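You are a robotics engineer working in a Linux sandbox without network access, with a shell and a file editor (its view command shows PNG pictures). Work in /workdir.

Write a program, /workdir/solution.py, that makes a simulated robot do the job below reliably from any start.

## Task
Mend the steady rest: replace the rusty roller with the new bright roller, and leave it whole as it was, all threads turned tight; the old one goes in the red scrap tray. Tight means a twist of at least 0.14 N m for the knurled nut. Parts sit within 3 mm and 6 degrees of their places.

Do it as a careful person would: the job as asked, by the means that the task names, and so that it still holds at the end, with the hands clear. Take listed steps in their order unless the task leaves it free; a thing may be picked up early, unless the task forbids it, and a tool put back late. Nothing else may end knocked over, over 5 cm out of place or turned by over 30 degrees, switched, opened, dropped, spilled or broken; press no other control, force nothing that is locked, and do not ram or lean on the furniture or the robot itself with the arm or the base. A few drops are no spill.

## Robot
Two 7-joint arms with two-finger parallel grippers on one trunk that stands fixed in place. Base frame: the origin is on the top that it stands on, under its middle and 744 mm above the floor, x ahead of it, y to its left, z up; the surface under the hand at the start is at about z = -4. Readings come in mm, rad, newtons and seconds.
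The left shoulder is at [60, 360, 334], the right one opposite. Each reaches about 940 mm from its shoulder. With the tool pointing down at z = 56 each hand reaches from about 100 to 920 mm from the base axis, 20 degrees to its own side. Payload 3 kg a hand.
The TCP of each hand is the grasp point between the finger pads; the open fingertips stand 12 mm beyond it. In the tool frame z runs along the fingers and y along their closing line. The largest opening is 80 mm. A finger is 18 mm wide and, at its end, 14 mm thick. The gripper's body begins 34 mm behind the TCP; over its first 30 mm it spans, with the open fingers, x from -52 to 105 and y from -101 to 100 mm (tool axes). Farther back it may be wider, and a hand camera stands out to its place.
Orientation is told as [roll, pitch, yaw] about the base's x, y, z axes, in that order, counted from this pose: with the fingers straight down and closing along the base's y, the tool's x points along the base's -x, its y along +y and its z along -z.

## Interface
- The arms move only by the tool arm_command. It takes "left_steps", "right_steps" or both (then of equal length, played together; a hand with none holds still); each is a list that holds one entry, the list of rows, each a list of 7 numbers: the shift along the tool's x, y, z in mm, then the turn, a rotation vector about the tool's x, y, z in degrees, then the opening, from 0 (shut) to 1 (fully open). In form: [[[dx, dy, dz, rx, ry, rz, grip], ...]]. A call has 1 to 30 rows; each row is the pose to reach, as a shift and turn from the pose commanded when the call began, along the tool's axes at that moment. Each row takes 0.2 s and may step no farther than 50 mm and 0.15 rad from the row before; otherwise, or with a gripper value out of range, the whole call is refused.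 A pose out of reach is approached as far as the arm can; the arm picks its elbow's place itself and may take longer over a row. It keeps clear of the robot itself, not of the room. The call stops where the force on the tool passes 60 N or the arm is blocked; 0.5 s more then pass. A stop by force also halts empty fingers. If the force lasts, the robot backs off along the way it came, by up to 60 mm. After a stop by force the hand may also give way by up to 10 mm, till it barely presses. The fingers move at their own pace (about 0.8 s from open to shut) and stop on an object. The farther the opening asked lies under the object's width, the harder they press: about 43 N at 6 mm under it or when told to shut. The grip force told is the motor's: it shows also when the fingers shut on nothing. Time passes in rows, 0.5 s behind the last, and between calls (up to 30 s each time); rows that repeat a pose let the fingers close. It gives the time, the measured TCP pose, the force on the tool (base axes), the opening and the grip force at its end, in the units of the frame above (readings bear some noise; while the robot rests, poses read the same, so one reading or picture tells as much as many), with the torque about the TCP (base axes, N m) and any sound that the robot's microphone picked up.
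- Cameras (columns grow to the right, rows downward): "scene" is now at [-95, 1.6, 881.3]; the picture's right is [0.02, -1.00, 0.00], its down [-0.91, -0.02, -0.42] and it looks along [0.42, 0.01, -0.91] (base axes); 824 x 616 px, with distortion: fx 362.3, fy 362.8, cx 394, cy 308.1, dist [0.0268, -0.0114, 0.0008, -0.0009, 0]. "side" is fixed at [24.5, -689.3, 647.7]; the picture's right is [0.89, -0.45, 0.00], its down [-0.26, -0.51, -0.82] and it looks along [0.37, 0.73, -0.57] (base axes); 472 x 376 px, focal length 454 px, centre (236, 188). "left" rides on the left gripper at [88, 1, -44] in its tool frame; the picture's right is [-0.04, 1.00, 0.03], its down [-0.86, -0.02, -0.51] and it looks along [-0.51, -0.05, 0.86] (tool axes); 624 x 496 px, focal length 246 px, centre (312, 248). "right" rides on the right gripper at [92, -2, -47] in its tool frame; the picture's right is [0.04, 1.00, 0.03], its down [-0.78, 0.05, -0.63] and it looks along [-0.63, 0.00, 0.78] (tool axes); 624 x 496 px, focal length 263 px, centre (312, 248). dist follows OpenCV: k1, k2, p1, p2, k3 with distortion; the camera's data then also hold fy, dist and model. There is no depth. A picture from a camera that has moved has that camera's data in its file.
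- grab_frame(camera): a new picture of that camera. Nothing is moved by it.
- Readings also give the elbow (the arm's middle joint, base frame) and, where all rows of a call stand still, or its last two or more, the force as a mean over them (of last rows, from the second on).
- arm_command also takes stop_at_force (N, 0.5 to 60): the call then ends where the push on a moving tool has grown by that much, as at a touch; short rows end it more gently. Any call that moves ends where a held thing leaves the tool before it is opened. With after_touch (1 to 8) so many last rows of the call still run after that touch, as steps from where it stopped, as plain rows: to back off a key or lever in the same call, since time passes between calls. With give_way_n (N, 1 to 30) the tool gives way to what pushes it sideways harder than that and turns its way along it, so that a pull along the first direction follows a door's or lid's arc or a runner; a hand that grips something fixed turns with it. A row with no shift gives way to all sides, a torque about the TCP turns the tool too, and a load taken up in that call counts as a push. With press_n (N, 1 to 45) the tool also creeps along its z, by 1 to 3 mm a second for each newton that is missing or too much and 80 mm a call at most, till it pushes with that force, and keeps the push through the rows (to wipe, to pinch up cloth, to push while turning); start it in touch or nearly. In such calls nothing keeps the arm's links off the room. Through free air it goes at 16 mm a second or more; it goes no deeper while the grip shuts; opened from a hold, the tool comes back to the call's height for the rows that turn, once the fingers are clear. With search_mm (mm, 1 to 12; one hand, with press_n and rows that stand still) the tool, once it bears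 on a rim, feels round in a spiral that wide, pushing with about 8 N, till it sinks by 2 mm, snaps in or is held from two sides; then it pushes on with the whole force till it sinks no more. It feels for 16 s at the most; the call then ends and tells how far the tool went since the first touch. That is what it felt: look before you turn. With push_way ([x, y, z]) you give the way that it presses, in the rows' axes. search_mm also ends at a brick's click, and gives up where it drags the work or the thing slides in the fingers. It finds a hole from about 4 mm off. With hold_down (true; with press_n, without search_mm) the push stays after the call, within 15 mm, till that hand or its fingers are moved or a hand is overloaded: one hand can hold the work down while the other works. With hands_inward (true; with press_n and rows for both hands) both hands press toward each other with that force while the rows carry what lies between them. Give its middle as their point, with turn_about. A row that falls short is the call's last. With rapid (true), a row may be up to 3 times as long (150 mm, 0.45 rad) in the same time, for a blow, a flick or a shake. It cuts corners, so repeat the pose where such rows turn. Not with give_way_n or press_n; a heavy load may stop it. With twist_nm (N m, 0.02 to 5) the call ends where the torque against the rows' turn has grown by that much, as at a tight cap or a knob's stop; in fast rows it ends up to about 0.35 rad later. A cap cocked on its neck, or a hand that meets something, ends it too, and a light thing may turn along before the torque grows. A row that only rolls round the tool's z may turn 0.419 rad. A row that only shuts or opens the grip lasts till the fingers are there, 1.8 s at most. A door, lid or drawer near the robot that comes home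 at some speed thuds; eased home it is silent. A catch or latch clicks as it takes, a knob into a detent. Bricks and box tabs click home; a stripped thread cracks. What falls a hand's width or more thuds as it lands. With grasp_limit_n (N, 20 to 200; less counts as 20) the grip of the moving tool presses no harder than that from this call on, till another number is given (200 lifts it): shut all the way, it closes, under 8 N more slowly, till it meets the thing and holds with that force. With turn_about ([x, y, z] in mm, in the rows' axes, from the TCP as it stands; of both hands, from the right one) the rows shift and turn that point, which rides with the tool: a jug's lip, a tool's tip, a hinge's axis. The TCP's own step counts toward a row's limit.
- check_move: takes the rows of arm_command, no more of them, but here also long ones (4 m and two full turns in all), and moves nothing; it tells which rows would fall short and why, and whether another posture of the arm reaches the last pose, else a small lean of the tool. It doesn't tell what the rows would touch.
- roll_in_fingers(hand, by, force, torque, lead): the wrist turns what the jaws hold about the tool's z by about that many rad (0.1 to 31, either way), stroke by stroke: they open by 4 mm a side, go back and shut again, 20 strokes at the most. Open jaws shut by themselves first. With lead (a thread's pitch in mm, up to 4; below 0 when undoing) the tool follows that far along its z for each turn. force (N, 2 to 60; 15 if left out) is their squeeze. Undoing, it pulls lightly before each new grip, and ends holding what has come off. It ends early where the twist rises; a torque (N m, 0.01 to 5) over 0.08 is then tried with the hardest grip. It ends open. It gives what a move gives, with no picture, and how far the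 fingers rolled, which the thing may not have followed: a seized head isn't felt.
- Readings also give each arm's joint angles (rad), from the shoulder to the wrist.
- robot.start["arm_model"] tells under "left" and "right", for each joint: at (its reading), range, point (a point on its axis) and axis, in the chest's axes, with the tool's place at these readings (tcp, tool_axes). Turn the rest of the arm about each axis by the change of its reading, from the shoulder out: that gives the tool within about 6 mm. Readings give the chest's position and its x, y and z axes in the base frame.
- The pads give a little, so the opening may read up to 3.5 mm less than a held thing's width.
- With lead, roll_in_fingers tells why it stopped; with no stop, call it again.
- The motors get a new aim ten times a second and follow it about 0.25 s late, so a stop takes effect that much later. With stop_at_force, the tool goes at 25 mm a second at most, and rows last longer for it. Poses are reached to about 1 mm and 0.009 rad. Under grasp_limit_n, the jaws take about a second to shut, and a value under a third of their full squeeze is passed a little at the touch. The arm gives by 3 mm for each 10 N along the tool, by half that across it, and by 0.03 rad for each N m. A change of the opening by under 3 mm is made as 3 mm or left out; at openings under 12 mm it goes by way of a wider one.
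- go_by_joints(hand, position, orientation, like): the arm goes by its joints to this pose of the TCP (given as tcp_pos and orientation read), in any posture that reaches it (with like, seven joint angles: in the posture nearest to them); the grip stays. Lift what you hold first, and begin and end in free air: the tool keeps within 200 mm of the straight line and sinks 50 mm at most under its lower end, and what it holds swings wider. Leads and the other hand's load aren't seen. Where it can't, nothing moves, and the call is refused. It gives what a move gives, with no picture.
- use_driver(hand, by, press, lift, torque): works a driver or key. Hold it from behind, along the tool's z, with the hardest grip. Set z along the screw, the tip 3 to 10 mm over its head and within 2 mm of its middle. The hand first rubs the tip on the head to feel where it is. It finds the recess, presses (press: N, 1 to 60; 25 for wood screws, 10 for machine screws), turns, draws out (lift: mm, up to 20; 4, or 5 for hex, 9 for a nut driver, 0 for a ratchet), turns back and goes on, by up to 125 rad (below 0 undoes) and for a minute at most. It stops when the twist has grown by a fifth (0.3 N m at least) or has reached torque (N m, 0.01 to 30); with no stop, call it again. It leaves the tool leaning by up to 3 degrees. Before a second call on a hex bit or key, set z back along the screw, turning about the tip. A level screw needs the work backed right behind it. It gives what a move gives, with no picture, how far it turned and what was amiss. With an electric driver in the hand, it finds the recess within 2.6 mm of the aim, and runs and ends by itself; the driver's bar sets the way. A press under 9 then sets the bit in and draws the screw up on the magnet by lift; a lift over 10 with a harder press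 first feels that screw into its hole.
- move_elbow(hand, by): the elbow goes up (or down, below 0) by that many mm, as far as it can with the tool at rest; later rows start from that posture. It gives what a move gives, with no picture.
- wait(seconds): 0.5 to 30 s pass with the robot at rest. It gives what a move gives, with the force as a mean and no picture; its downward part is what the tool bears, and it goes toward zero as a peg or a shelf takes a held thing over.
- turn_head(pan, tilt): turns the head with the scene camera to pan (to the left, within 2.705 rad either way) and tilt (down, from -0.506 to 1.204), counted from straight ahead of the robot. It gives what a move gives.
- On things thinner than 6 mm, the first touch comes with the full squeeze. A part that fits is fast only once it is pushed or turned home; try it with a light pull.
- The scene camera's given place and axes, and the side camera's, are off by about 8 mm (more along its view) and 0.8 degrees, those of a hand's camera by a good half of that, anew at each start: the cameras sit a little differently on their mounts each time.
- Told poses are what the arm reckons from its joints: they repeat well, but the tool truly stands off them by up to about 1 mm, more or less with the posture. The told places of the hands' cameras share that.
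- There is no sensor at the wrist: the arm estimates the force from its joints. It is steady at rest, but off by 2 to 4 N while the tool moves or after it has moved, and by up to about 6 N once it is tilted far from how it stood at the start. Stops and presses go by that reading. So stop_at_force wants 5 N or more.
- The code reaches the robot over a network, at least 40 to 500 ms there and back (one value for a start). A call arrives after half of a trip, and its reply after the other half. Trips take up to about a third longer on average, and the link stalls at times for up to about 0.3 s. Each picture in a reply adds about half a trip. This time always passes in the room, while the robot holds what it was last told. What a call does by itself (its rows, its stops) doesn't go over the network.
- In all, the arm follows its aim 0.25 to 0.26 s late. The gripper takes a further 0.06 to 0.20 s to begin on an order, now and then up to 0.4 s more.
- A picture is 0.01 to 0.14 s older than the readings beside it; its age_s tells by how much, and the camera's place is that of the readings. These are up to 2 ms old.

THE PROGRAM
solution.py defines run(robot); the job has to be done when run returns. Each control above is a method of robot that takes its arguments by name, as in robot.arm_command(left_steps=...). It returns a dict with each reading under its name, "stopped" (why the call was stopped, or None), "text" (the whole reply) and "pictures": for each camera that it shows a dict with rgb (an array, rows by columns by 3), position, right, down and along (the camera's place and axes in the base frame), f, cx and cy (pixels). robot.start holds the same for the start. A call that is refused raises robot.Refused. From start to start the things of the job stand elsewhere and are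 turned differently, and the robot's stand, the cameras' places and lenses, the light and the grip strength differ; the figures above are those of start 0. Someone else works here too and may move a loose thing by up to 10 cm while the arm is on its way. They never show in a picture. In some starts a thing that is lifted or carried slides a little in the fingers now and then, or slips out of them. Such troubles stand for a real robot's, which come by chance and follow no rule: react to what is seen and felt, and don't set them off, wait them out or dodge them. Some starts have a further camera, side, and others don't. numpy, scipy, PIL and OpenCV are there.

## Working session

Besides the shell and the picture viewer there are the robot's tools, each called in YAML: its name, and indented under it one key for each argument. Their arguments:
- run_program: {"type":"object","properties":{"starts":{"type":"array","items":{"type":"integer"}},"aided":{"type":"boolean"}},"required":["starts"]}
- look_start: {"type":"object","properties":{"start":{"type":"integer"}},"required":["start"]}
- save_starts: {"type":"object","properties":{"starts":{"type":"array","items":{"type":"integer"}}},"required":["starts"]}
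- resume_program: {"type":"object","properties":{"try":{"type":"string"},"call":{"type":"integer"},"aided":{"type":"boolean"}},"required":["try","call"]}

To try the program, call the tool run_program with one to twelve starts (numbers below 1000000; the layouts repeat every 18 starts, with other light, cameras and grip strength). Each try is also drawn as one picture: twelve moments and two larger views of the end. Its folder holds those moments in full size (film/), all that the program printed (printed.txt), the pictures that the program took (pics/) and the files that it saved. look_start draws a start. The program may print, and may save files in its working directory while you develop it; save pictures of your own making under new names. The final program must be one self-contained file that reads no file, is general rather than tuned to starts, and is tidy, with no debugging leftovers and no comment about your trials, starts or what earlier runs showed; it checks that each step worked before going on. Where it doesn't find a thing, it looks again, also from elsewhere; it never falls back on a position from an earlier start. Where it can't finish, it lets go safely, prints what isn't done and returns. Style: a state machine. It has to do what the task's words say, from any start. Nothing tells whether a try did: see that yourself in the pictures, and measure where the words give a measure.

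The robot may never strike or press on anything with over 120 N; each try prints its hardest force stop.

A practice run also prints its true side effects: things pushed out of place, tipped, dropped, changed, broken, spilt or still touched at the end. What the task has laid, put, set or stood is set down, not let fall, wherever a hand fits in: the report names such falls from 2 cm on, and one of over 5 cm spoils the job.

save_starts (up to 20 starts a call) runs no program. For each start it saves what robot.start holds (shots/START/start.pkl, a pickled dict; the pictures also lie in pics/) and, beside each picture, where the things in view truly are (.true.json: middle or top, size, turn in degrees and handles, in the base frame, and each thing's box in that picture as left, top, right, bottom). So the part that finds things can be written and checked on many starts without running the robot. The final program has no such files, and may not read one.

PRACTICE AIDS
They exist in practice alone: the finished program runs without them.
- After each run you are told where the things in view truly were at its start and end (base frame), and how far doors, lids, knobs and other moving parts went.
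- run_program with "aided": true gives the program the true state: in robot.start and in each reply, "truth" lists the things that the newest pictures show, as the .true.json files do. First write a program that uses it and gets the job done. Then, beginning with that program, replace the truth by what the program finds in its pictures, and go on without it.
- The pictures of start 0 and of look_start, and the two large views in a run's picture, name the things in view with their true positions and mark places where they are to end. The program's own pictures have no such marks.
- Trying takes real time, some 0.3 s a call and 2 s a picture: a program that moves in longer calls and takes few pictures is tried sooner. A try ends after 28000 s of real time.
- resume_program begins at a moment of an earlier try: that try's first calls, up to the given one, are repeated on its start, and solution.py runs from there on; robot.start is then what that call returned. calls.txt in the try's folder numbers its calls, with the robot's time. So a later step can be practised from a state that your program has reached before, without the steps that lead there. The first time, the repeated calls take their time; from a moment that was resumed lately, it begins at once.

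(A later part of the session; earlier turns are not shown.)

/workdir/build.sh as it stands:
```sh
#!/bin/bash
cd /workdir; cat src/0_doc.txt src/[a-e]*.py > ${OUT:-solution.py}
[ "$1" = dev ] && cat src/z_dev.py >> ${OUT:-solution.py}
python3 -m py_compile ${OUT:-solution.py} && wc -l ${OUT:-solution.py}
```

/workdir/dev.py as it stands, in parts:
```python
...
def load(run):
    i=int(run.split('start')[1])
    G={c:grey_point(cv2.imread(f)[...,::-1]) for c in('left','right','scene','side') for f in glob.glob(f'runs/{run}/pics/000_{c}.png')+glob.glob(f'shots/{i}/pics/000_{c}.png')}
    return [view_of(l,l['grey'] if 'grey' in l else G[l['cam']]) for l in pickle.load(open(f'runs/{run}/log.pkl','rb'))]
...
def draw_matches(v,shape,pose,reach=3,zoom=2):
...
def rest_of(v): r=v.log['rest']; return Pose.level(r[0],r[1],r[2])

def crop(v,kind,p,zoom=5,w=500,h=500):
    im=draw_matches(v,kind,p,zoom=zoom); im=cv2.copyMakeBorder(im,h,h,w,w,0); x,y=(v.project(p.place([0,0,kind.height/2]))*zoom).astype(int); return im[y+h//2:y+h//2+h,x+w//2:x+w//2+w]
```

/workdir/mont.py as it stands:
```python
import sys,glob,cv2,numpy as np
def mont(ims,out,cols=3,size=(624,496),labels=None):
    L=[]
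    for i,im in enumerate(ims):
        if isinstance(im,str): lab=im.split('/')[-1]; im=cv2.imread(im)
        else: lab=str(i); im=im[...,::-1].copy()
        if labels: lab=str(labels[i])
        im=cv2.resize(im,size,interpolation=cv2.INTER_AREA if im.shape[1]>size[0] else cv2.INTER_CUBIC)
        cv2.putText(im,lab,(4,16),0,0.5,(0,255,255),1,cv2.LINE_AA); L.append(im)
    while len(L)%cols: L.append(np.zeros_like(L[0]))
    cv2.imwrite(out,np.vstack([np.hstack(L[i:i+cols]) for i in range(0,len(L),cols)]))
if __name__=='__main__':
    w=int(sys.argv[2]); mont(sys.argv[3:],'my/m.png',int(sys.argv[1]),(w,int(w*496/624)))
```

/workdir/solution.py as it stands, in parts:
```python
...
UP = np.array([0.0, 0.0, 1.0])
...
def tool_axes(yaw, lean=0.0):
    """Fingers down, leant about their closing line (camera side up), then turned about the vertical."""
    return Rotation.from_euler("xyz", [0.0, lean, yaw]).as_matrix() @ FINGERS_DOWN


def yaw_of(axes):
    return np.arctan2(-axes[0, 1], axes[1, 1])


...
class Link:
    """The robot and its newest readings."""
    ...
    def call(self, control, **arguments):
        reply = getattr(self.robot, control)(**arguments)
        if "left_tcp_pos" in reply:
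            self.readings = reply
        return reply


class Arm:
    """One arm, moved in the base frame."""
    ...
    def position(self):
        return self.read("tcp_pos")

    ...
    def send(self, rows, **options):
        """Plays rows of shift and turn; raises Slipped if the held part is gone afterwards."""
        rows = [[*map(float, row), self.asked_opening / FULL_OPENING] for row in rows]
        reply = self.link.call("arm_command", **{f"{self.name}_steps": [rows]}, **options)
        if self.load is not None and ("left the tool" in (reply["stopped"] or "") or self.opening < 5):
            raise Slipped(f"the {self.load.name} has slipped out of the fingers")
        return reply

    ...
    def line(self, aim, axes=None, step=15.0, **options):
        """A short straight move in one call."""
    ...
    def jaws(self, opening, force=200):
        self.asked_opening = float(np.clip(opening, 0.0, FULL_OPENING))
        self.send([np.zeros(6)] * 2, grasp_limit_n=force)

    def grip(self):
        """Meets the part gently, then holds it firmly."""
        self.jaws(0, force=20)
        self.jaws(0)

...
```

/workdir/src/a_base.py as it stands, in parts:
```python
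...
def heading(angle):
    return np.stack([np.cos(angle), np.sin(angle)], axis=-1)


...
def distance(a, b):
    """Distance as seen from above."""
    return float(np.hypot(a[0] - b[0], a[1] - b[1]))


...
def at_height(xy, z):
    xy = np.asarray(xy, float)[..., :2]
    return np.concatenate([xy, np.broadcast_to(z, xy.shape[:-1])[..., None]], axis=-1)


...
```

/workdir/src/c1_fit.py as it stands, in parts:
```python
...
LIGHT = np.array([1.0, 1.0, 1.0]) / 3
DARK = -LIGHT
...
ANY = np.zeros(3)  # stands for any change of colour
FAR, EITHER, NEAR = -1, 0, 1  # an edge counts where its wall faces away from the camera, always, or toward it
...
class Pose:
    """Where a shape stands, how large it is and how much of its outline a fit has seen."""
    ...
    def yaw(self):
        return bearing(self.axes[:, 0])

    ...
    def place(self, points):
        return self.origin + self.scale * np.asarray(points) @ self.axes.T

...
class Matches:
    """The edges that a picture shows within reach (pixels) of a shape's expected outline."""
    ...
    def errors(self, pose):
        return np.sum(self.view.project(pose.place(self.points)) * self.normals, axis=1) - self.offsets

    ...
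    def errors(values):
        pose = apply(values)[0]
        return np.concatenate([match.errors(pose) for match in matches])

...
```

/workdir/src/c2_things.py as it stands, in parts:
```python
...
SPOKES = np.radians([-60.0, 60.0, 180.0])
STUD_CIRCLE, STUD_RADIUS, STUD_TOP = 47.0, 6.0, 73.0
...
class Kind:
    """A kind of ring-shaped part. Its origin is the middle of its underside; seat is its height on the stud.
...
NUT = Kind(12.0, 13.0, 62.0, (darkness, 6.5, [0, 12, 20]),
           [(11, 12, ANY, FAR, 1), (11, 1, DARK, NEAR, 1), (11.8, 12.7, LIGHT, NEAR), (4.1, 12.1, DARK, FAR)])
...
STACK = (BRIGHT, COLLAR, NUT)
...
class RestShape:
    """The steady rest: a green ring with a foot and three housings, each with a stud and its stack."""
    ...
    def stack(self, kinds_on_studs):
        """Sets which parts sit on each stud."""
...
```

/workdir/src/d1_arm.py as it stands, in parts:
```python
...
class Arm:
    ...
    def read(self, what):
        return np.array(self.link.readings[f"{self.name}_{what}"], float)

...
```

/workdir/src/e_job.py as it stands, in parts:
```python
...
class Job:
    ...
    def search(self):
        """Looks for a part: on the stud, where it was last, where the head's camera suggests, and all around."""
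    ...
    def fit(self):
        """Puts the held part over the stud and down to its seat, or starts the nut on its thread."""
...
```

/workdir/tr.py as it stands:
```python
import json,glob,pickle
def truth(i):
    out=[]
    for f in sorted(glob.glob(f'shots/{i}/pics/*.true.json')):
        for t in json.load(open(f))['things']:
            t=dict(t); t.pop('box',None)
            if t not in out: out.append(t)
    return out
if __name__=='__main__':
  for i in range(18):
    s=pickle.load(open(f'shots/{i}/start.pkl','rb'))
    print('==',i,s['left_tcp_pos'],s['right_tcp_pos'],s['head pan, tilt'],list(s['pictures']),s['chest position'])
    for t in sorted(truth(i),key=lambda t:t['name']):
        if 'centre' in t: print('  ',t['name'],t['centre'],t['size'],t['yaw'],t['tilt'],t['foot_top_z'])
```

```bash
cd /workdir; cat > tw.py <<'E'
import sys,re
for run in sys.argv[1:]:
    L=open(f'runs/{run}/trace.txt').read().split('\n'); print(run, 'yaws',re.findall(r'yaw(-?[\d.]+) stud',' '.join(L)))
    for i,l in enumerate(L):
        if '> bears_twist' in l or '> break_loose' in l:
            j=i-2
            while 'jaws' not in L[j]: j-=1
            out=[];y0=None
            for m in L[j:i]:
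                g=re.search(r'\[[^\]]*, (-?[\d.]+)\] \[[^\]]*, (-?[\d.]+)\] F \[[^\]]*, (-?[\d.]+)\] Tz (\S+)',m)
                if not g: continue
                z,y,f,t=map(float,g.groups()); y0=y if y0 is None else y0
                out.append(f'{(y0-y)*1000:.0f}:{t}'+(f'(F{f:.0f})' if abs(f)>5 else ''))
            print('  ',l.split()[-1],' '.join(out))
E
python3 tw.py 017_start9 017_start1 017_start3 017_start6 017_start15 017_start8
```

```text
017_start9 yaws ['-1.7', '-1.3', '-1.3', '-1.7', '-1.7', '-0.8', '-1.1', '-0.6', '-0.8', '-0.8', '-1.3', '-1.3', '-1.5', '-1.4', '-2.5', '-2.6', '-2.3']
   False 0:0.1 26:-0.02 56:-0.04 82:0.07 105:0.07 129:-0.03 160:-0.06 185:-0.02 208:0.17 239:0.15 262:0.01 288:0.0 310:0.13 319:0.06
   False 0:0.01 26:-0.13 49:0.03 75:0.06 106:-0.07 129:0.02 155:0.0 178:0.0 211:-0.02 234:-0.06 257:-0.13 288:0.04 310:0.14 310:0.14
   True 0:0.13 18:0.15 49:0.26 62:0.65 79:0.19
   True 0:0.12 14:0.43 39:0.51 56:0.14
017_start1 yaws ['-11.7', '-11.8', '-11.9', '-12.0', '-11.9', '-12.3', '-12.3', '-12.3', '-12.3', '-12.4', '-12.3', '-12.4', '-12.6']
   True 0:-0.11 15:0.32 24:-0.1
   True 0:0.0 12:0.47 31:-0.13
   True 0:0.05 14:0.51 34:0.11
017_start3 yaws ['3.5', '3.7', '3.6', '3.6', '3.9', '3.6', '3.7', '3.8', '4.1', '3.4', '3.5', '3.9', '3.6', '3.3']
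   False 0:-0.14 19:-0.04 45:-0.12 79:-0.01 102:0.0 126:-0.07 148:-0.14 182:-0.09 204:-0.12 230:-0.13 257:-0.19 283:-0.22 311:-0.17 311:-0.18
   False 0:-0.07 24:-0.05 46:0.01 79:0.05 97:0.03 132:-0.06 154:-0.01 177:0.07 203:0.16 235:0.0 261:-0.1 283:-0.06 309:-0.06 309:-0.08
   True 0:-0.24 16:0.33 26:-0.15
   True 0:-0.18 21:0.25 21:0.0
   True 0:-0.07 11:0.32 19:-0.09
017_start6 yaws ['-0.5', '-0.9', '-0.9', '-0.7', '-0.6', '-0.6', '-0.1', '0.3', '0.5', '0.4', '0.4', '0.3', '0.3', '0.3', '0.3', '0.3']
   False 0:0.27 23:0.34 49:0.4 74:0.48 96:0.42 117:0.45 145:0.49 171:0.36 197:0.4 225:0.44 253:0.34 281:0.41 304:0.38 312:0.19
   True 0:0.17 21:0.43 50:0.36 72:0.31 100:0.39 125:0.46 153:0.48 182:0.46 203:0.37 231:0.51 256:0.44 285:0.46 302:0.45 315:0.2
   False 0:0.27 17:0.49 46:0.33 73:0.44 99:0.34 127:0.31 153:0.36 179:0.38 202:0.35 229:0.32 256:0.29 284:0.31 308:0.32 317:0.15
   True 0:0.14 17:0.41 46:0.42 65:0.43 91:0.48 124:0.54 129:0.26
   False 0:0.23 18:0.52 42:0.46 70:0.57 96:0.55 124:0.43 152:0.44 181:0.43 202:0.49 234:0.6 242:0.41
   True 0:0.41 13:0.52 40:0.38 69:0.39 95:0.47 121:0.36 144:0.35 173:0.32 201:0.33 222:0.35 250:0.33 279:0.44 303:0.52 311:0.18
017_start15 yaws ['4.3', '4.4', '4.2', '4.0', '4.3', '4.0', '4.1', '4.1', '4.2', '4.0', '3.9', '3.9', '3.5']
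   False 0:-0.07 24:0.13 48:0.12 71:0.04 99:0.26 124:0.19 149:0.17 183:0.16 207:0.19 228:0.11 254:0.14 284:0.27 307:0.3 305:0.15
   True 0:0.14 17:0.16 41:0.15 62:0.31 69:0.81 106:0.07
   True 0:0.04 3:0.77 31:0.11
   True 0:0.06 5:0.7 28:0.1
017_start8 yaws ['8.5', '8.2', '8.2', '8.0', '8.0', '7.9', '7.9', '7.9', '6.6', '6.6', '6.7', '6.2', '5.3', '-9.8', '-9.9']
   True 0:0.08 10:0.33 35:0.38 61:0.39 85:0.35 115:0.23 139:0.37 164:0.35 191:0.29 216:0.32 246:0.31 272:0.3 300:0.34 310:-0.01
   True 0:0.15 14:0.58 23:0.1
   True 0:0.29 16:0.59 40:0.51 64:0.35 91:0.5 120:0.52 143:0.62 169:0.63 192:0.47 222:0.5 245:0.53 276:0.46 298:0.45 309:-0.01
```

```bash
cd /workdir && cat > t15.py <<'E'
from dev import *
S=RestShape(); S.stack([(),STACK,STACK])
V=load('017_start9'); v=V[-1]; r=rest_of(v)
def on(r,k,h): return Pose(r.place(at_height(STUD_CIRCLE*heading(SPOKES[k]),h)),scale=r.scale)
a=crop(v,NUT,on(r,2,62.),5,500,496); 
v2=V[-4]; b=crop(v2,NUT,on(rest_of(v),1,62.),5,500,496)
V=load('017_start6'); v=V[40]; r=rest_of(v); c=draw_matches(v,S,r,zoom=2); print(fit([v],S,r,[3,3,0,0,0,.03],(12,6,4,2.5))[0].support,fit([v],S,r,[3,3,0,0,0,.03],(4,2.5))[0].support)
cv2.imwrite('my/m.png',np.hstack([np.vstack([a,b]),c])[...,::-1])
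E
python3 t15.py
```

```text
0.5420560747663551 0.5607476635514018
```

View /workdir/my/m.png

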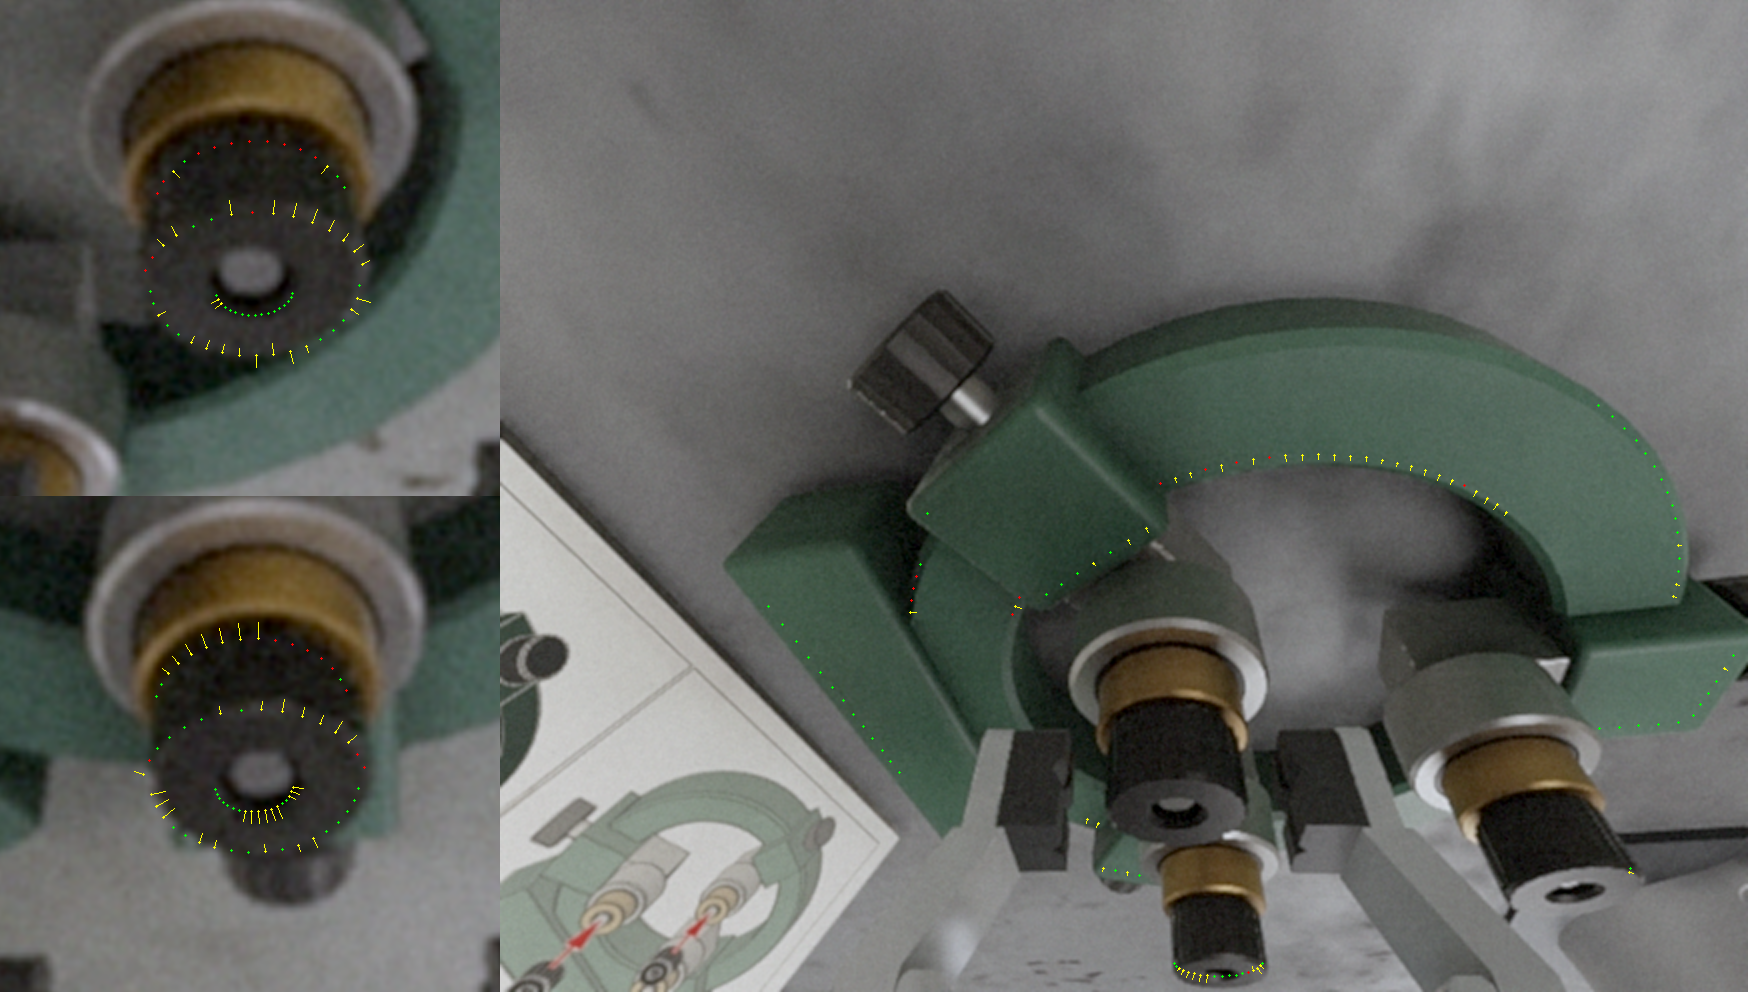

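```bash
cd /workdir; cat > t16.py <<'E'
from dev import *
import sys
S=RestShape(); S.stack([(),STACK,STACK])
def on(r,k,h): return Pose(r.place(at_height(STUD_CIRCLE*heading(SPOKES[k]),h)),scale=r.scale)
for run in sys.argv[1:]:
    V=load(run); out=[]
    for i,v in enumerate(V):
        neg=v.tag in('search','pick_up') and v.log['part']!='nut' and distance(v.tool[0],on(rest_of(v),0,0.).origin)<5 if v.cam!='scene' else False
        if v.tag=='reach_nut' or neg:
            r=fit([v],S,rest_of(v),[3,3,0,0,0,.03],(12,6,4,2.5))[0]
            k=min(range(3),key=lambda k:distance(v.tool[0],on(r,k,0.).origin)); res=[]
            for h0,sp in((62,[.3,.3,3]),(59.5,[.3,.3,3]),(59.5,[.8,.8,3])):
                p=max((fit([v],NUT,on(r,k,h),sp)[0] for h in np.arange(h0,74,2.5)),key=lambda p:p.support)
                res.append('%.2f %s'%(p.support,(p.origin-on(r,k,62.).origin).round(1).tolist()))
            print(run[4:],i,'NEG' if neg else k,'z%.0f'%v.tool[0][2],'%.2f'%r.support,' | '.join(res))
E
python3 t16.py 017_start9 017_start8 017_start6; grep -h calibrate_hand runs/017*/trace.txt | grep '>' | cut -c1-170
```

```text
start9 12 0 z109 0.89 0.75 [0.0, -0.0, 0.8] | 0.75 [0.0, -0.0, 0.8] | 0.72 [0.2, -0.2, 0.7]
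start9 13 0 z78 0.76 0.59 [-0.0, 0.1, 4.0] | 0.59 [-0.0, 0.1, 4.0] | 0.83 [-0.1, 1.1, 3.2]
start9 14 0 z81 0.81 0.70 [-0.1, 0.1, 6.3] | 0.70 [-0.1, 0.1, 6.3] | 0.78 [-0.1, 0.7, 5.8]
start9 16 NEG z111 0.95 0.41 [0.2, 0.1, 6.8] | 0.41 [0.2, 0.1, 6.8] | 0.41 [-0.9, -0.5, 7.4]
start9 17 NEG z65 0.74 0.43 [0.1, 0.2, -0.2] | 0.43 [0.1, 0.2, -0.2] | 0.46 [0.1, 0.8, -0.2]
start9 19 NEG z115 0.96 0.36 [0.1, 0.1, 8.1] | 0.36 [0.1, 0.1, 8.1] | 0.36 [-1.4, -1.0, -3.6]
start9 20 NEG z51 0.66 0.56 [-0.0, -0.0, 5.4] | 0.56 [-0.0, -0.0, 5.4] | 0.50 [-0.0, -0.0, 5.4]
start9 27 NEG z115 0.81 0.39 [-0.1, 0.1, 6.8] | 0.39 [-0.1, 0.1, 6.8] | 0.39 [-0.4, 0.2, 6.8]
start9 31 NEG z111 0.75 0.41 [0.0, -0.2, -2.9] | 0.41 [0.0, -0.2, -2.9] | 0.41 [-0.2, 0.2, -3.8]
start9 38 0 z79 0.80 0.71 [-0.3, -0.1, 3.7] | 0.71 [-0.3, -0.1, 3.7] | 0.70 [-0.4, -0.8, 3.4]
start9 39 0 z76 0.84 0.64 [-0.1, -0.1, 0.5] | 0.64 [-0.1, -0.1, 0.5] | 0.65 [-0.2, -0.9, 0.1]
start9 40 0 z75 0.71 0.64 [0.0, -0.1, -0.0] | 0.64 [-0.0, -0.0, -0.1] | 0.68 [0.3, -0.7, -0.3]
start9 41 1 z111 0.82 0.56 [-0.1, -0.0, -0.0] | 0.56 [-0.0, 0.0, -0.3] | 0.57 [-0.2, -0.2, 0.1]
start9 42 2 z111 0.76 0.52 [-0.2, 0.0, 0.1] | 0.52 [-0.2, 0.0, 0.1] | 0.55 [-0.5, -0.5, 0.8]
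start9 43 2 z110 0.75 0.44 [-0.2, 0.1, 1.1] | 0.44 [-0.2, 0.1, 1.1] | 0.50 [-0.7, -0.2, 1.1]
start9 44 2 z111 0.73 0.48 [-0.2, 0.0, -0.5] | 0.53 [-0.1, -0.0, -0.7] | 0.48 [-0.7, -0.5, -0.1]
start8 7 0 z106 0.90 0.63 [-0.2, 0.0, 0.0] | 0.63 [-0.2, 0.0, 0.0] | 0.74 [-0.7, -0.5, 0.7]
start8 8 0 z77 0.87 0.72 [0.2, -0.1, 3.7] | 0.72 [0.2, -0.1, 3.7] | 0.75 [0.4, -0.7, 3.4]
start8 9 0 z80 0.90 0.83 [0.2, -0.1, 6.6] | 0.83 [0.2, -0.1, 6.6] | 0.87 [0.6, -1.0, 6.2]
start8 11 NEG z108 0.91 0.25 [-0.1, 0.1, 6.2] | 0.29 [0.0, -0.1, -1.5] | 0.31 [0.1, -0.5, -1.1]
start8 12 NEG z65 0.74 0.32 [-0.2, 0.3, 2.3] | 0.32 [-0.2, 0.3, 2.3] | 0.35 [-0.8, 1.3, 2.4]
start8 14 NEG z110 0.90 0.25 [-0.1, 0.1, 6.7] | 0.25 [-0.1, 0.1, 6.7] | 0.25 [-0.5, 0.6, -3.2]
start8 15 NEG z48 0.72 0.44 [-0.0, 0.0, 10.9] | 0.44 [-0.0, 0.0, 10.9] | 0.44 [-0.0, -0.0, 7.5]
start8 25 NEG z110 0.92 0.32 [-0.1, 0.1, 0.5] | 0.32 [-0.1, 0.1, 0.5] | 0.30 [0.8, -1.1, -0.9]
start8 29 NEG z105 0.91 0.28 [-0.1, 0.1, 5.8] | 0.28 [-0.0, -0.0, -2.1] | 0.32 [-0.4, -0.1, -1.7]
start8 33 0 z79 0.80 0.80 [0.1, 0.1, 5.5] | 0.80 [0.1, 0.1, 5.5] | 0.83 [0.6, -0.4, 5.3]
start8 34 0 z74 0.84 0.62 [0.1, -0.1, 2.8] | 0.62 [0.1, -0.1, 2.8] | 0.65 [0.0, -0.7, 2.5]
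start8 35 0 z72 0.78 0.67 [0.4, -0.2, 0.5] | 0.67 [0.4, -0.2, 0.5] | 0.72 [1.1, 0.2, 0.2]
start8 36 1 z108 0.16 0.30 [0.2, -0.1, 9.7] | 0.30 [0.2, -0.1, 9.7] | 0.30 [-0.6, 0.2, -4.3]
start8 39 1 z108 0.93 0.58 [-0.0, -0.1, 0.6] | 0.59 [-0.0, -0.1, 0.5] | 0.58 [-0.3, -0.6, 1.0]
start8 40 2 z108 0.90 0.59 [-0.1, -0.1, 0.3] | 0.59 [-0.1, -0.1, 0.3] | 0.62 [-0.9, -0.6, 1.0]
start6 11 0 z109 0.93 0.71 [-0.1, -0.0, 0.7] | 0.71 [-0.1, -0.1, 0.7] | 0.70 [-0.2, -0.0, 0.7]
start6 12 0 z76 0.70 0.83 [0.5, -0.6, 3.4] | 0.83 [0.5, -0.6, 3.4] | 0.84 [1.0, -0.5, 3.2]
start6 13 0 z79 0.78 0.84 [0.6, -0.5, 6.6] | 0.84 [0.6, -0.5, 6.6] | 0.83 [1.0, -0.3, 6.4]
start6 14 0 z83 0.69 0.90 [0.4, -0.1, 9.4] | 0.90 [0.4, -0.1, 9.4] | 0.86 [0.9, 0.3, 9.1]
start6 16 NEG z108 0.97 0.28 [-0.2, -0.1, 9.9] | 0.28 [-0.2, -0.2, -2.0] | 0.33 [-0.8, -0.6, -1.4]
start6 17 NEG z63 0.82 0.33 [-0.1, -0.1, -1.3] | 0.39 [0.0, -0.1, -1.5] | 0.38 [-0.8, -0.4, -1.0]
start6 19 NEG z111 0.98 0.20 [-0.1, -0.1, 3.4] | 0.20 [-0.1, -0.1, 3.4] | 0.22 [-0.8, -0.8, 2.9]
start6 20 NEG z47 0.61 0.62 [0.1, 0.1, 9.5] | 0.62 [0.1, 0.1, 9.5] | 0.50 [-0.2, -0.2, 8.1]
start6 30 NEG z112 0.78 0.25 [-0.3, 0.1, 9.0] | 0.25 [-0.3, 0.1, 9.0] | 0.26 [-0.6, 0.1, 9.0]
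start6 34 NEG z108 0.73 0.30 [0.0, -0.0, 9.0] | 0.30 [0.0, -0.0, 9.0] | 0.30 [-0.1, -0.7, -1.5]
start6 38 0 z79 0.77 0.76 [0.2, -0.2, 6.2] | 0.76 [0.2, -0.2, 6.2] | 0.81 [0.5, -1.1, 5.6]
start6 39 0 z74 0.69 0.72 [0.0, -0.2, 2.8] | 0.72 [0.0, -0.2, 2.8] | 0.76 [0.1, -0.7, 2.6]
start6 40 0 z73 0.54 0.62 [-0.0, 0.1, 1.1] | 0.62 [-0.0, 0.1, 1.1] | 0.75 [0.1, 1.1, 0.5]
start6 43 0 z108 0.78 0.81 [0.2, -0.2, 0.3] | 0.81 [0.2, -0.2, 0.3] | 0.72 [-0.1, -1.1, 1.0]
start6 44 1 z108 0.85 0.76 [0.2, -0.0, 1.0] | 0.76 [0.2, -0.0, 1.0] | 0.69 [0.3, -0.4, 1.1]
start6 45 2 z108 0.88 0.80 [-0.1, -0.0, 0.0] | 0.80 [-0.1, 0.0, 0.0] | 0.80 [-0.2, -0.2, 0.2]
   > calibrate_hand [355.2, 55.9, -3.3] sup0.95 tilt0.0 s0.950 mount[1.929, 4.182, -9.299, -0.001, 0.006, -0.009] rust[0.8 0.  0. ]
   > calibrate_hand [315.6, 57.8, -9.2] sup0.95 tilt0.0 s0.974 mount[1.128, 0.455, -5.826, 0.004, -0.005, -0.002] rust[0.78 0.   0.  ]
   > calibrate_hand [278.9, 42.6, -4.0] sup0.95 tilt0.0 s1.017 mount[-5.561, 2.431, -3.175, -0.002, -0.001, -0.003] rust[0.77 0.   0.  ]
   > calibrate_hand [285.1, 94.8, -4.7] sup0.97 tilt0.0 s1.024 mount[-4.819, -4.795, -1.556, -0.007, 0.002, 0.0] rust[0.76 0.   0.  ]
   > calibrate_hand [284.2, 94.7, -4.7] sup0.98 tilt0.0 s1.022 mount[-4.182, -1.678, -6.534, -0.004, -0.001, 0.005] rust[0.7 0.  0. ]
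   > calibrate_hand [342.9, -53.6, 0.1] sup0.97 tilt0.0 s0.953 mount[-5.327, -0.029, 2.908, -0.005, -0.001, -0.009] rust[0.78 0.   0.  ]
   > calibrate_hand [330.2, 34.2, -3.4] sup0.95 tilt0.0 s1.042 mount[-4.267, -0.87, 1.722, -0.002, -0.001, 0.003] rust[0.75 0.   0.  ]
   > calibrate_hand [330.2, 34.0, -3.5] sup0.96 tilt0.0 s1.047 mount[-0.22, -1.617, -1.569, 0.004, 0.003, -0.001] rust[0.7 0.  0. ]
```

```bash
cd /workdir && cat > t17.py <<'E'
from dev import *
import sys
S=RestShape(); S.stack([(),STACK,STACK])
def on(r,k,h): return Pose(r.place(at_height(STUD_CIRCLE*heading(SPOKES[k]),h)),scale=r.scale)
circ=[(11, 12, ANY, FAR, 1), (11, 1, DARK, NEAR, 1), (11.8, 12.7, LIGHT, NEAR), (4.1, 12.1, DARK, FAR)]
KS=[Kind(12,13,62,(0,0,0),[c]) for c in circ]
for run in sys.argv[1:]:
    V=load(run)
    for i,v in enumerate(V):
        if v.tag=='reach_nut' and v.tool[0][2]>95:
            r=fit([v],S,rest_of(v),[3,3,0,0,0,.03],(12,6,4,2.5))[0]
            k=min(range(3),key=lambda k:distance(v.tool[0],on(r,k,0.).origin)); res=[]
            p=max((fit([v],NUT,on(r,k,h),[.3,.3,3])[0] for h in np.arange(62,74,2.5)),key=lambda p:p.support)
            for K in KS:
                m=Matches(v,K,p,4); e=m.errors(p); res.append('%d/%d %+.1f~%.1f'%(len(e),m.expected,np.median(e) if len(e) else 0,e.std() if len(e) else 0))
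            print(run[4:],i,k,'%.2f'%p.support,' | '.join(res))
E
python3 t17.py 017_start9 017_start8 017_start6 017_start1 017_start3 017_start15
```

```text
start9 12 0 0.75 19/19 +0.7~0.7 | 16/16 -2.6~0.2 | 13/16 -0.7~0.9 | 18/18 -0.1~0.1
start9 41 1 0.56 18/18 +0.5~1.2 | 16/16 -1.8~0.2 | 14/16 +0.0~0.8 | 18/18 -1.1~1.2
start9 42 2 0.52 18/19 -0.3~1.3 | 16/16 -3.8~1.5 | 15/16 -1.9~0.8 | 18/18 -0.9~0.6
start9 43 2 0.44 19/19 +0.0~1.5 | 5/15 -2.4~2.8 | 12/15 -3.0~1.2 | 17/17 -0.3~0.6
start9 44 2 0.48 19/19 -0.1~1.4 | 15/15 -3.0~0.3 | 14/15 -0.9~0.7 | 17/17 -1.8~0.9
start8 7 0 0.63 17/18 -0.1~1.6 | 16/16 -1.6~0.4 | 10/16 -0.1~0.3 | 18/18 -1.1~0.7
start8 36 1 0.30 16/19 +0.0~1.6 | 5/16 +0.4~2.5 | 6/16 +1.7~1.3 | 8/18 +0.1~1.8
start8 39 1 0.58 19/19 -0.1~1.1 | 15/15 -2.0~0.3 | 11/15 -0.5~1.4 | 17/17 -0.6~0.1
start8 40 2 0.59 18/18 -0.0~1.3 | 16/16 -2.0~0.3 | 12/16 -0.9~1.0 | 18/18 -0.5~0.7
start6 11 0 0.71 19/19 +0.4~0.7 | 16/16 -2.1~0.1 | 13/16 -0.0~0.2 | 18/18 -0.6~0.3
start6 43 0 0.81 19/19 -0.0~0.8 | 16/16 -3.1~1.3 | 16/16 -1.0~0.5 | 18/18 -0.5~0.8
start6 44 1 0.76 18/18 +0.4~0.6 | 16/16 -3.2~1.5 | 12/16 -0.7~0.9 | 18/18 -0.3~0.7
start6 45 2 0.80 19/19 +0.1~0.7 | 16/16 -3.2~1.3 | 14/16 -0.5~1.1 | 18/18 -0.8~0.6
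start1 7 0 0.75 15/18 +0.1~1.1 | 16/16 -2.4~0.7 | 13/16 -0.5~0.4 | 18/18 -0.5~0.3
start1 34 1 0.65 19/19 +0.4~0.4 | 16/16 -1.8~0.6 | 13/16 -0.0~1.0 | 18/18 -1.0~0.5
start1 35 2 0.56 18/18 -0.3~1.2 | 16/16 -2.8~0.7 | 13/16 -0.9~0.3 | 18/18 -0.8~0.6
start3 7 0 0.82 19/19 +0.0~1.4 | 13/15 +0.5~1.7 | 13/15 -0.8~0.7 | 18/18 -0.2~0.3
start3 32 1 0.74 19/19 +0.4~0.4 | 16/16 -2.4~0.3 | 12/16 -0.0~1.4 | 18/18 -0.7~0.1
start3 33 2 0.60 19/19 +0.1~1.5 | 15/15 -3.1~0.2 | 9/15 -0.8~0.4 | 18/18 -0.2~0.2
start15 7 0 0.88 18/19 +0.5~1.0 | 16/16 +0.3~1.3 | 13/16 -0.6~0.4 | 18/18 -0.4~0.4
start15 34 1 0.61 19/19 +0.2~1.3 | 16/16 -2.0~0.2 | 10/16 -0.0~0.2 | 18/18 -1.0~0.8
start15 35 2 0.59 19/19 -0.0~0.7 | 16/16 -2.8~0.3 | 12/16 -1.1~0.4 | 18/18 -1.0~0.8
```

```bash
cd /workdir && grep -h "'by': 31" runs/017_start{15,3,1,6}/trace.txt | sed 's/.*lead//' | cut -c1-260; grep -n "reach_nut" runs/017_start8/trace.txt | head -2; grep -m1 -B3 "'by': -31" runs/017_start8/trace.txt | cut -c1-100;  grep -m1 "'by': -31" runs/017_start{6,9}/trace.txt | cut -c1-100
./build.sh; cat >> solution.py <<'E'

def run(robot):
    L=Link(robot); a=Arm(L,'right'); a.asked_opening=a.opening
    for k in range(3):
        r=L.call('roll_in_fingers',hand='right',by=31,force=30,torque=0.08,lead=1.2); print([l for l in r['text'].split('\n') if not l.startswith(('left','right','chest','head'))],a.position,a.read('orientation'))
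        if r['stopped']: break
    a.asked_opening=a.opening; a.line(a.position+1.2*UP)
    if a.room_clockwise<1: a.line(a.position,tool_axes(yaw_of(a.axes)+.9))
    for push in [0]*6+[7]*5:
        a.grip(); o=[a.twist]; y=yaw_of(a.axes); opt=dict(press_n=push,hold_down=True) if push else {}
        if push: a.send([np.zeros(6)]*6,**opt)
        for _ in range(3): a.send([[0,0,0,0,0,1.]]*3,**opt); o.append(a.twist)
        F=a.read('force'); z=a.position[2]; a.jaws(32); print(push,o,a.twist,'diff %.2f'%(o[-1]-a.twist),F,z,a.position,'%.3f'%(y-yaw_of(a.axes)))
E
```

```text
': 1.22} ['fingers rolled: 16.755', 'strokes: 6']
': 1.22} ['fingers rolled: 15.708', 'strokes: 6']
': 1.27} ['fingers rolled: 15.882', 'strokes: 6']
': 1.27} ['fingers rolled: 16.581', 'strokes: 6']
': 1.27} ['fingers rolled: 5.585', 'strokes: 4', 'stopped: the twist at the wrist rose to the torque asked for']
': 1.19} ['fingers rolled: 16.581', 'strokes: 6']
': 1.19} ['fingers rolled: 12.758', 'strokes: 7', 'stopped: the twist at the wrist rose to the torque asked for']
': 1.28} ['fingers rolled: 16.581', 'strokes: 6']
': 1.28} ['fingers rolled: 15.708', 'strokes: 6']
': 1.28} ['fingers rolled: 10.507', 'strokes: 6', 'stopped: the twist at the wrist rose to the torque asked for']
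35:   > reach_nut 0.01
46:   > reach_nut 3.68
  #33 line r t77 [370.7, -87.7, 74.2] [0.004, 0.0, 0.719] F [0.1, 0.0, 0.0] Tz 0.11 op 37.0 {'stop_a
   > lower 0.2
   > reach_nut 0.01
  #34 unscrew r t144 [370.0, -89.7, 77.3] [0.009, -0.009, -1.37] F [-2.2, 0.5, -0.1] Tz 0.14 op 35.2
runs/017_start6/trace.txt:  #54 unscrew l t166 [307.9, 52.6, 76.4] [0.004, -0.012, 0.679] F [1.4, 1.
runs/017_start9/trace.txt:  #56 unscrew l t179 [353.4, -9.5, 78.5] [0.004, 0.012, 1.54] F [-1.0, -2.
1428 solution.py
```

resume_program:
  try: "017_start8"
  call: 239

```text
start 8: the program ran to its end; ended at 801 s after 74 calls; force stops 0; side effects: sr frame was pushed out of place; sr frame is still touched; picture: runs/018_start8/film.png
truly, at the start (base frame, mm): bright roller middle [298.0, -60.0, 41.0], turned -82.0 degrees; thrust collar middle [298.0, -60.0, 55.0], turned -82.0 degrees; bright roller middle [242.0, 254.0, 9.0], turned -112.0 degrees; thrust collar middle [371.0, -89.0, 55.0], turned -82.0 degrees; bright roller middle [359.0, -11.0, 41.0], turned -82.0 degrees; thrust collar middle [359.0, -11.0, 55.0], turned -82.0 degrees; knurled nut middle [298.0, -60.0, 66.0], turned -82.0 degrees; knurled nut middle [371.0, -89.0, 66.0], turned -82.0 degrees; knurled nut middle [359.0, -11.0, 66.0], turned -82.0 degrees; rusty roller middle [371.0, -89.0, 41.0], turned -82.0 degrees; red scrap tray top [275.0, -334.0, 4.0], turned -97.0 degrees; leaflet middle [596.0, -71.0, 130.0], turned -90.0 degrees; red scrap tray middle [275.0, -334.0, 16.0], turned -97.0 degrees; oilstone middle [661.0, -539.0, 10.0], turned -118.0 degrees; steady rest middle [340.0, -54.0, 35.0], turned -82.0 degrees; marker pen middle [640.0, 379.0, 9.0], turned -13.0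 degrees
truly, at the end (base frame, mm): bright roller middle [321.0, 5.0, 41.0], turned -69.0 degrees; thrust collar middle [321.0, 5.0, 55.0], turned -69.0 degrees; bright roller middle [252.0, 210.0, 9.0], turned -120.0 degrees; thrust collar middle [423.0, 133.0, 5.0], turned -99.0 degrees; bright roller middle [370.0, 66.0, 41.0], turned -69.0 degrees; thrust collar middle [370.0, 66.0, 55.0], turned -69.0 degrees; knurled nut middle [321.0, 5.0, 66.0], turned -69.0 degrees; knurled nut middle [407.0, -232.0, 6.0], turned 73.0 degrees; knurled nut middle [370.0, 66.0, 66.0], turned -69.0 degrees; rusty roller middle [297.0, -330.0, 13.0], turned -132.0 degrees; red scrap tray top [275.0, -334.0, 4.0], turned -97.0 degrees; steady rest middle [361.0, 21.0, 35.0], turned -69.0 degrees; leaflet middle [596.0, -71.0, 130.0], turned -90.0 degrees; red scrap tray middle [275.0, -334.0, 16.0], turned -97.0 degrees
['time_s: 668.1', 'fingers rolled: 0.0', 'strokes: 0', 'stopped: the jaws are shut, and hold nothing'] [373.  -93.7  91. ] [ 0.007 -0.019 -0.79 ]
0 [0.03, -0.01, -0.04, 0.01] 0.0 diff 0.01 [ 0.4 -1.1  1. ] 92.4 [373.2 -94.   92.4] 0.051
0 [0.02, 0.01, 0.02, 0.1] 0.11 diff -0.01 [-0.4 -0.7 -0.2] 92.1 [373.2 -94.1  92.1] 0.053
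0 [0.01, 0.05, 0.09, -0.03] -0.03 diff 0.00 [ 0.4 -0.7  0.2] 91.8 [373.  -93.   91.7] 0.052
0 [-0.03, -0.07, -0.01, 0.09] 0.1 diff -0.01 [ 0.1 -0.5  0.3] 91.5 [373.  -93.   91.5] 0.052
0 [0.01, 0.07, 0.02, -0.02] 0.0 diff -0.02 [ 0.  -0.6 -0.8] 91.8 [372.9 -93.1  91.8] 0.052
0 [0.01, 0.02, 0.06, 0.09] 0.11 diff -0.02 [-0.8  0.2 -0.5] 91.6 [372.9 -93.2  91.6] 0.052
7 [0.08, 0.09, 0.11, 0.04] 0.04 diff 0.00 [-2.3 -2.5  6.2] 82.6 [374.1 -91.2  82.1] 0.055
7 [0.08, -0.03, 0.08, 0.07] -0.14 diff 0.21 [-1.4  0.   1.9] 53.1 [372.7 -93.5  50.2] 0.052
7 [-0.14, -0.02, 0.14, 0.11] 0.05 diff 0.06 [ 1.5 -2.4  5.7] 37.5 [373.4 -92.   37.4] 0.054
7 [-0.05, 0.08, 0.04, 0.01] -0.07 diff 0.08 [-2.1 -2.9  7.1] 37.3 [373.5 -92.3  37.3] 0.052
7 [0.12, 0.0, 0.17, -0.03] -0.05 diff 0.02 [-2.4  0.   7.2] 37.3 [372.8 -92.6  37.1] 0.054
```

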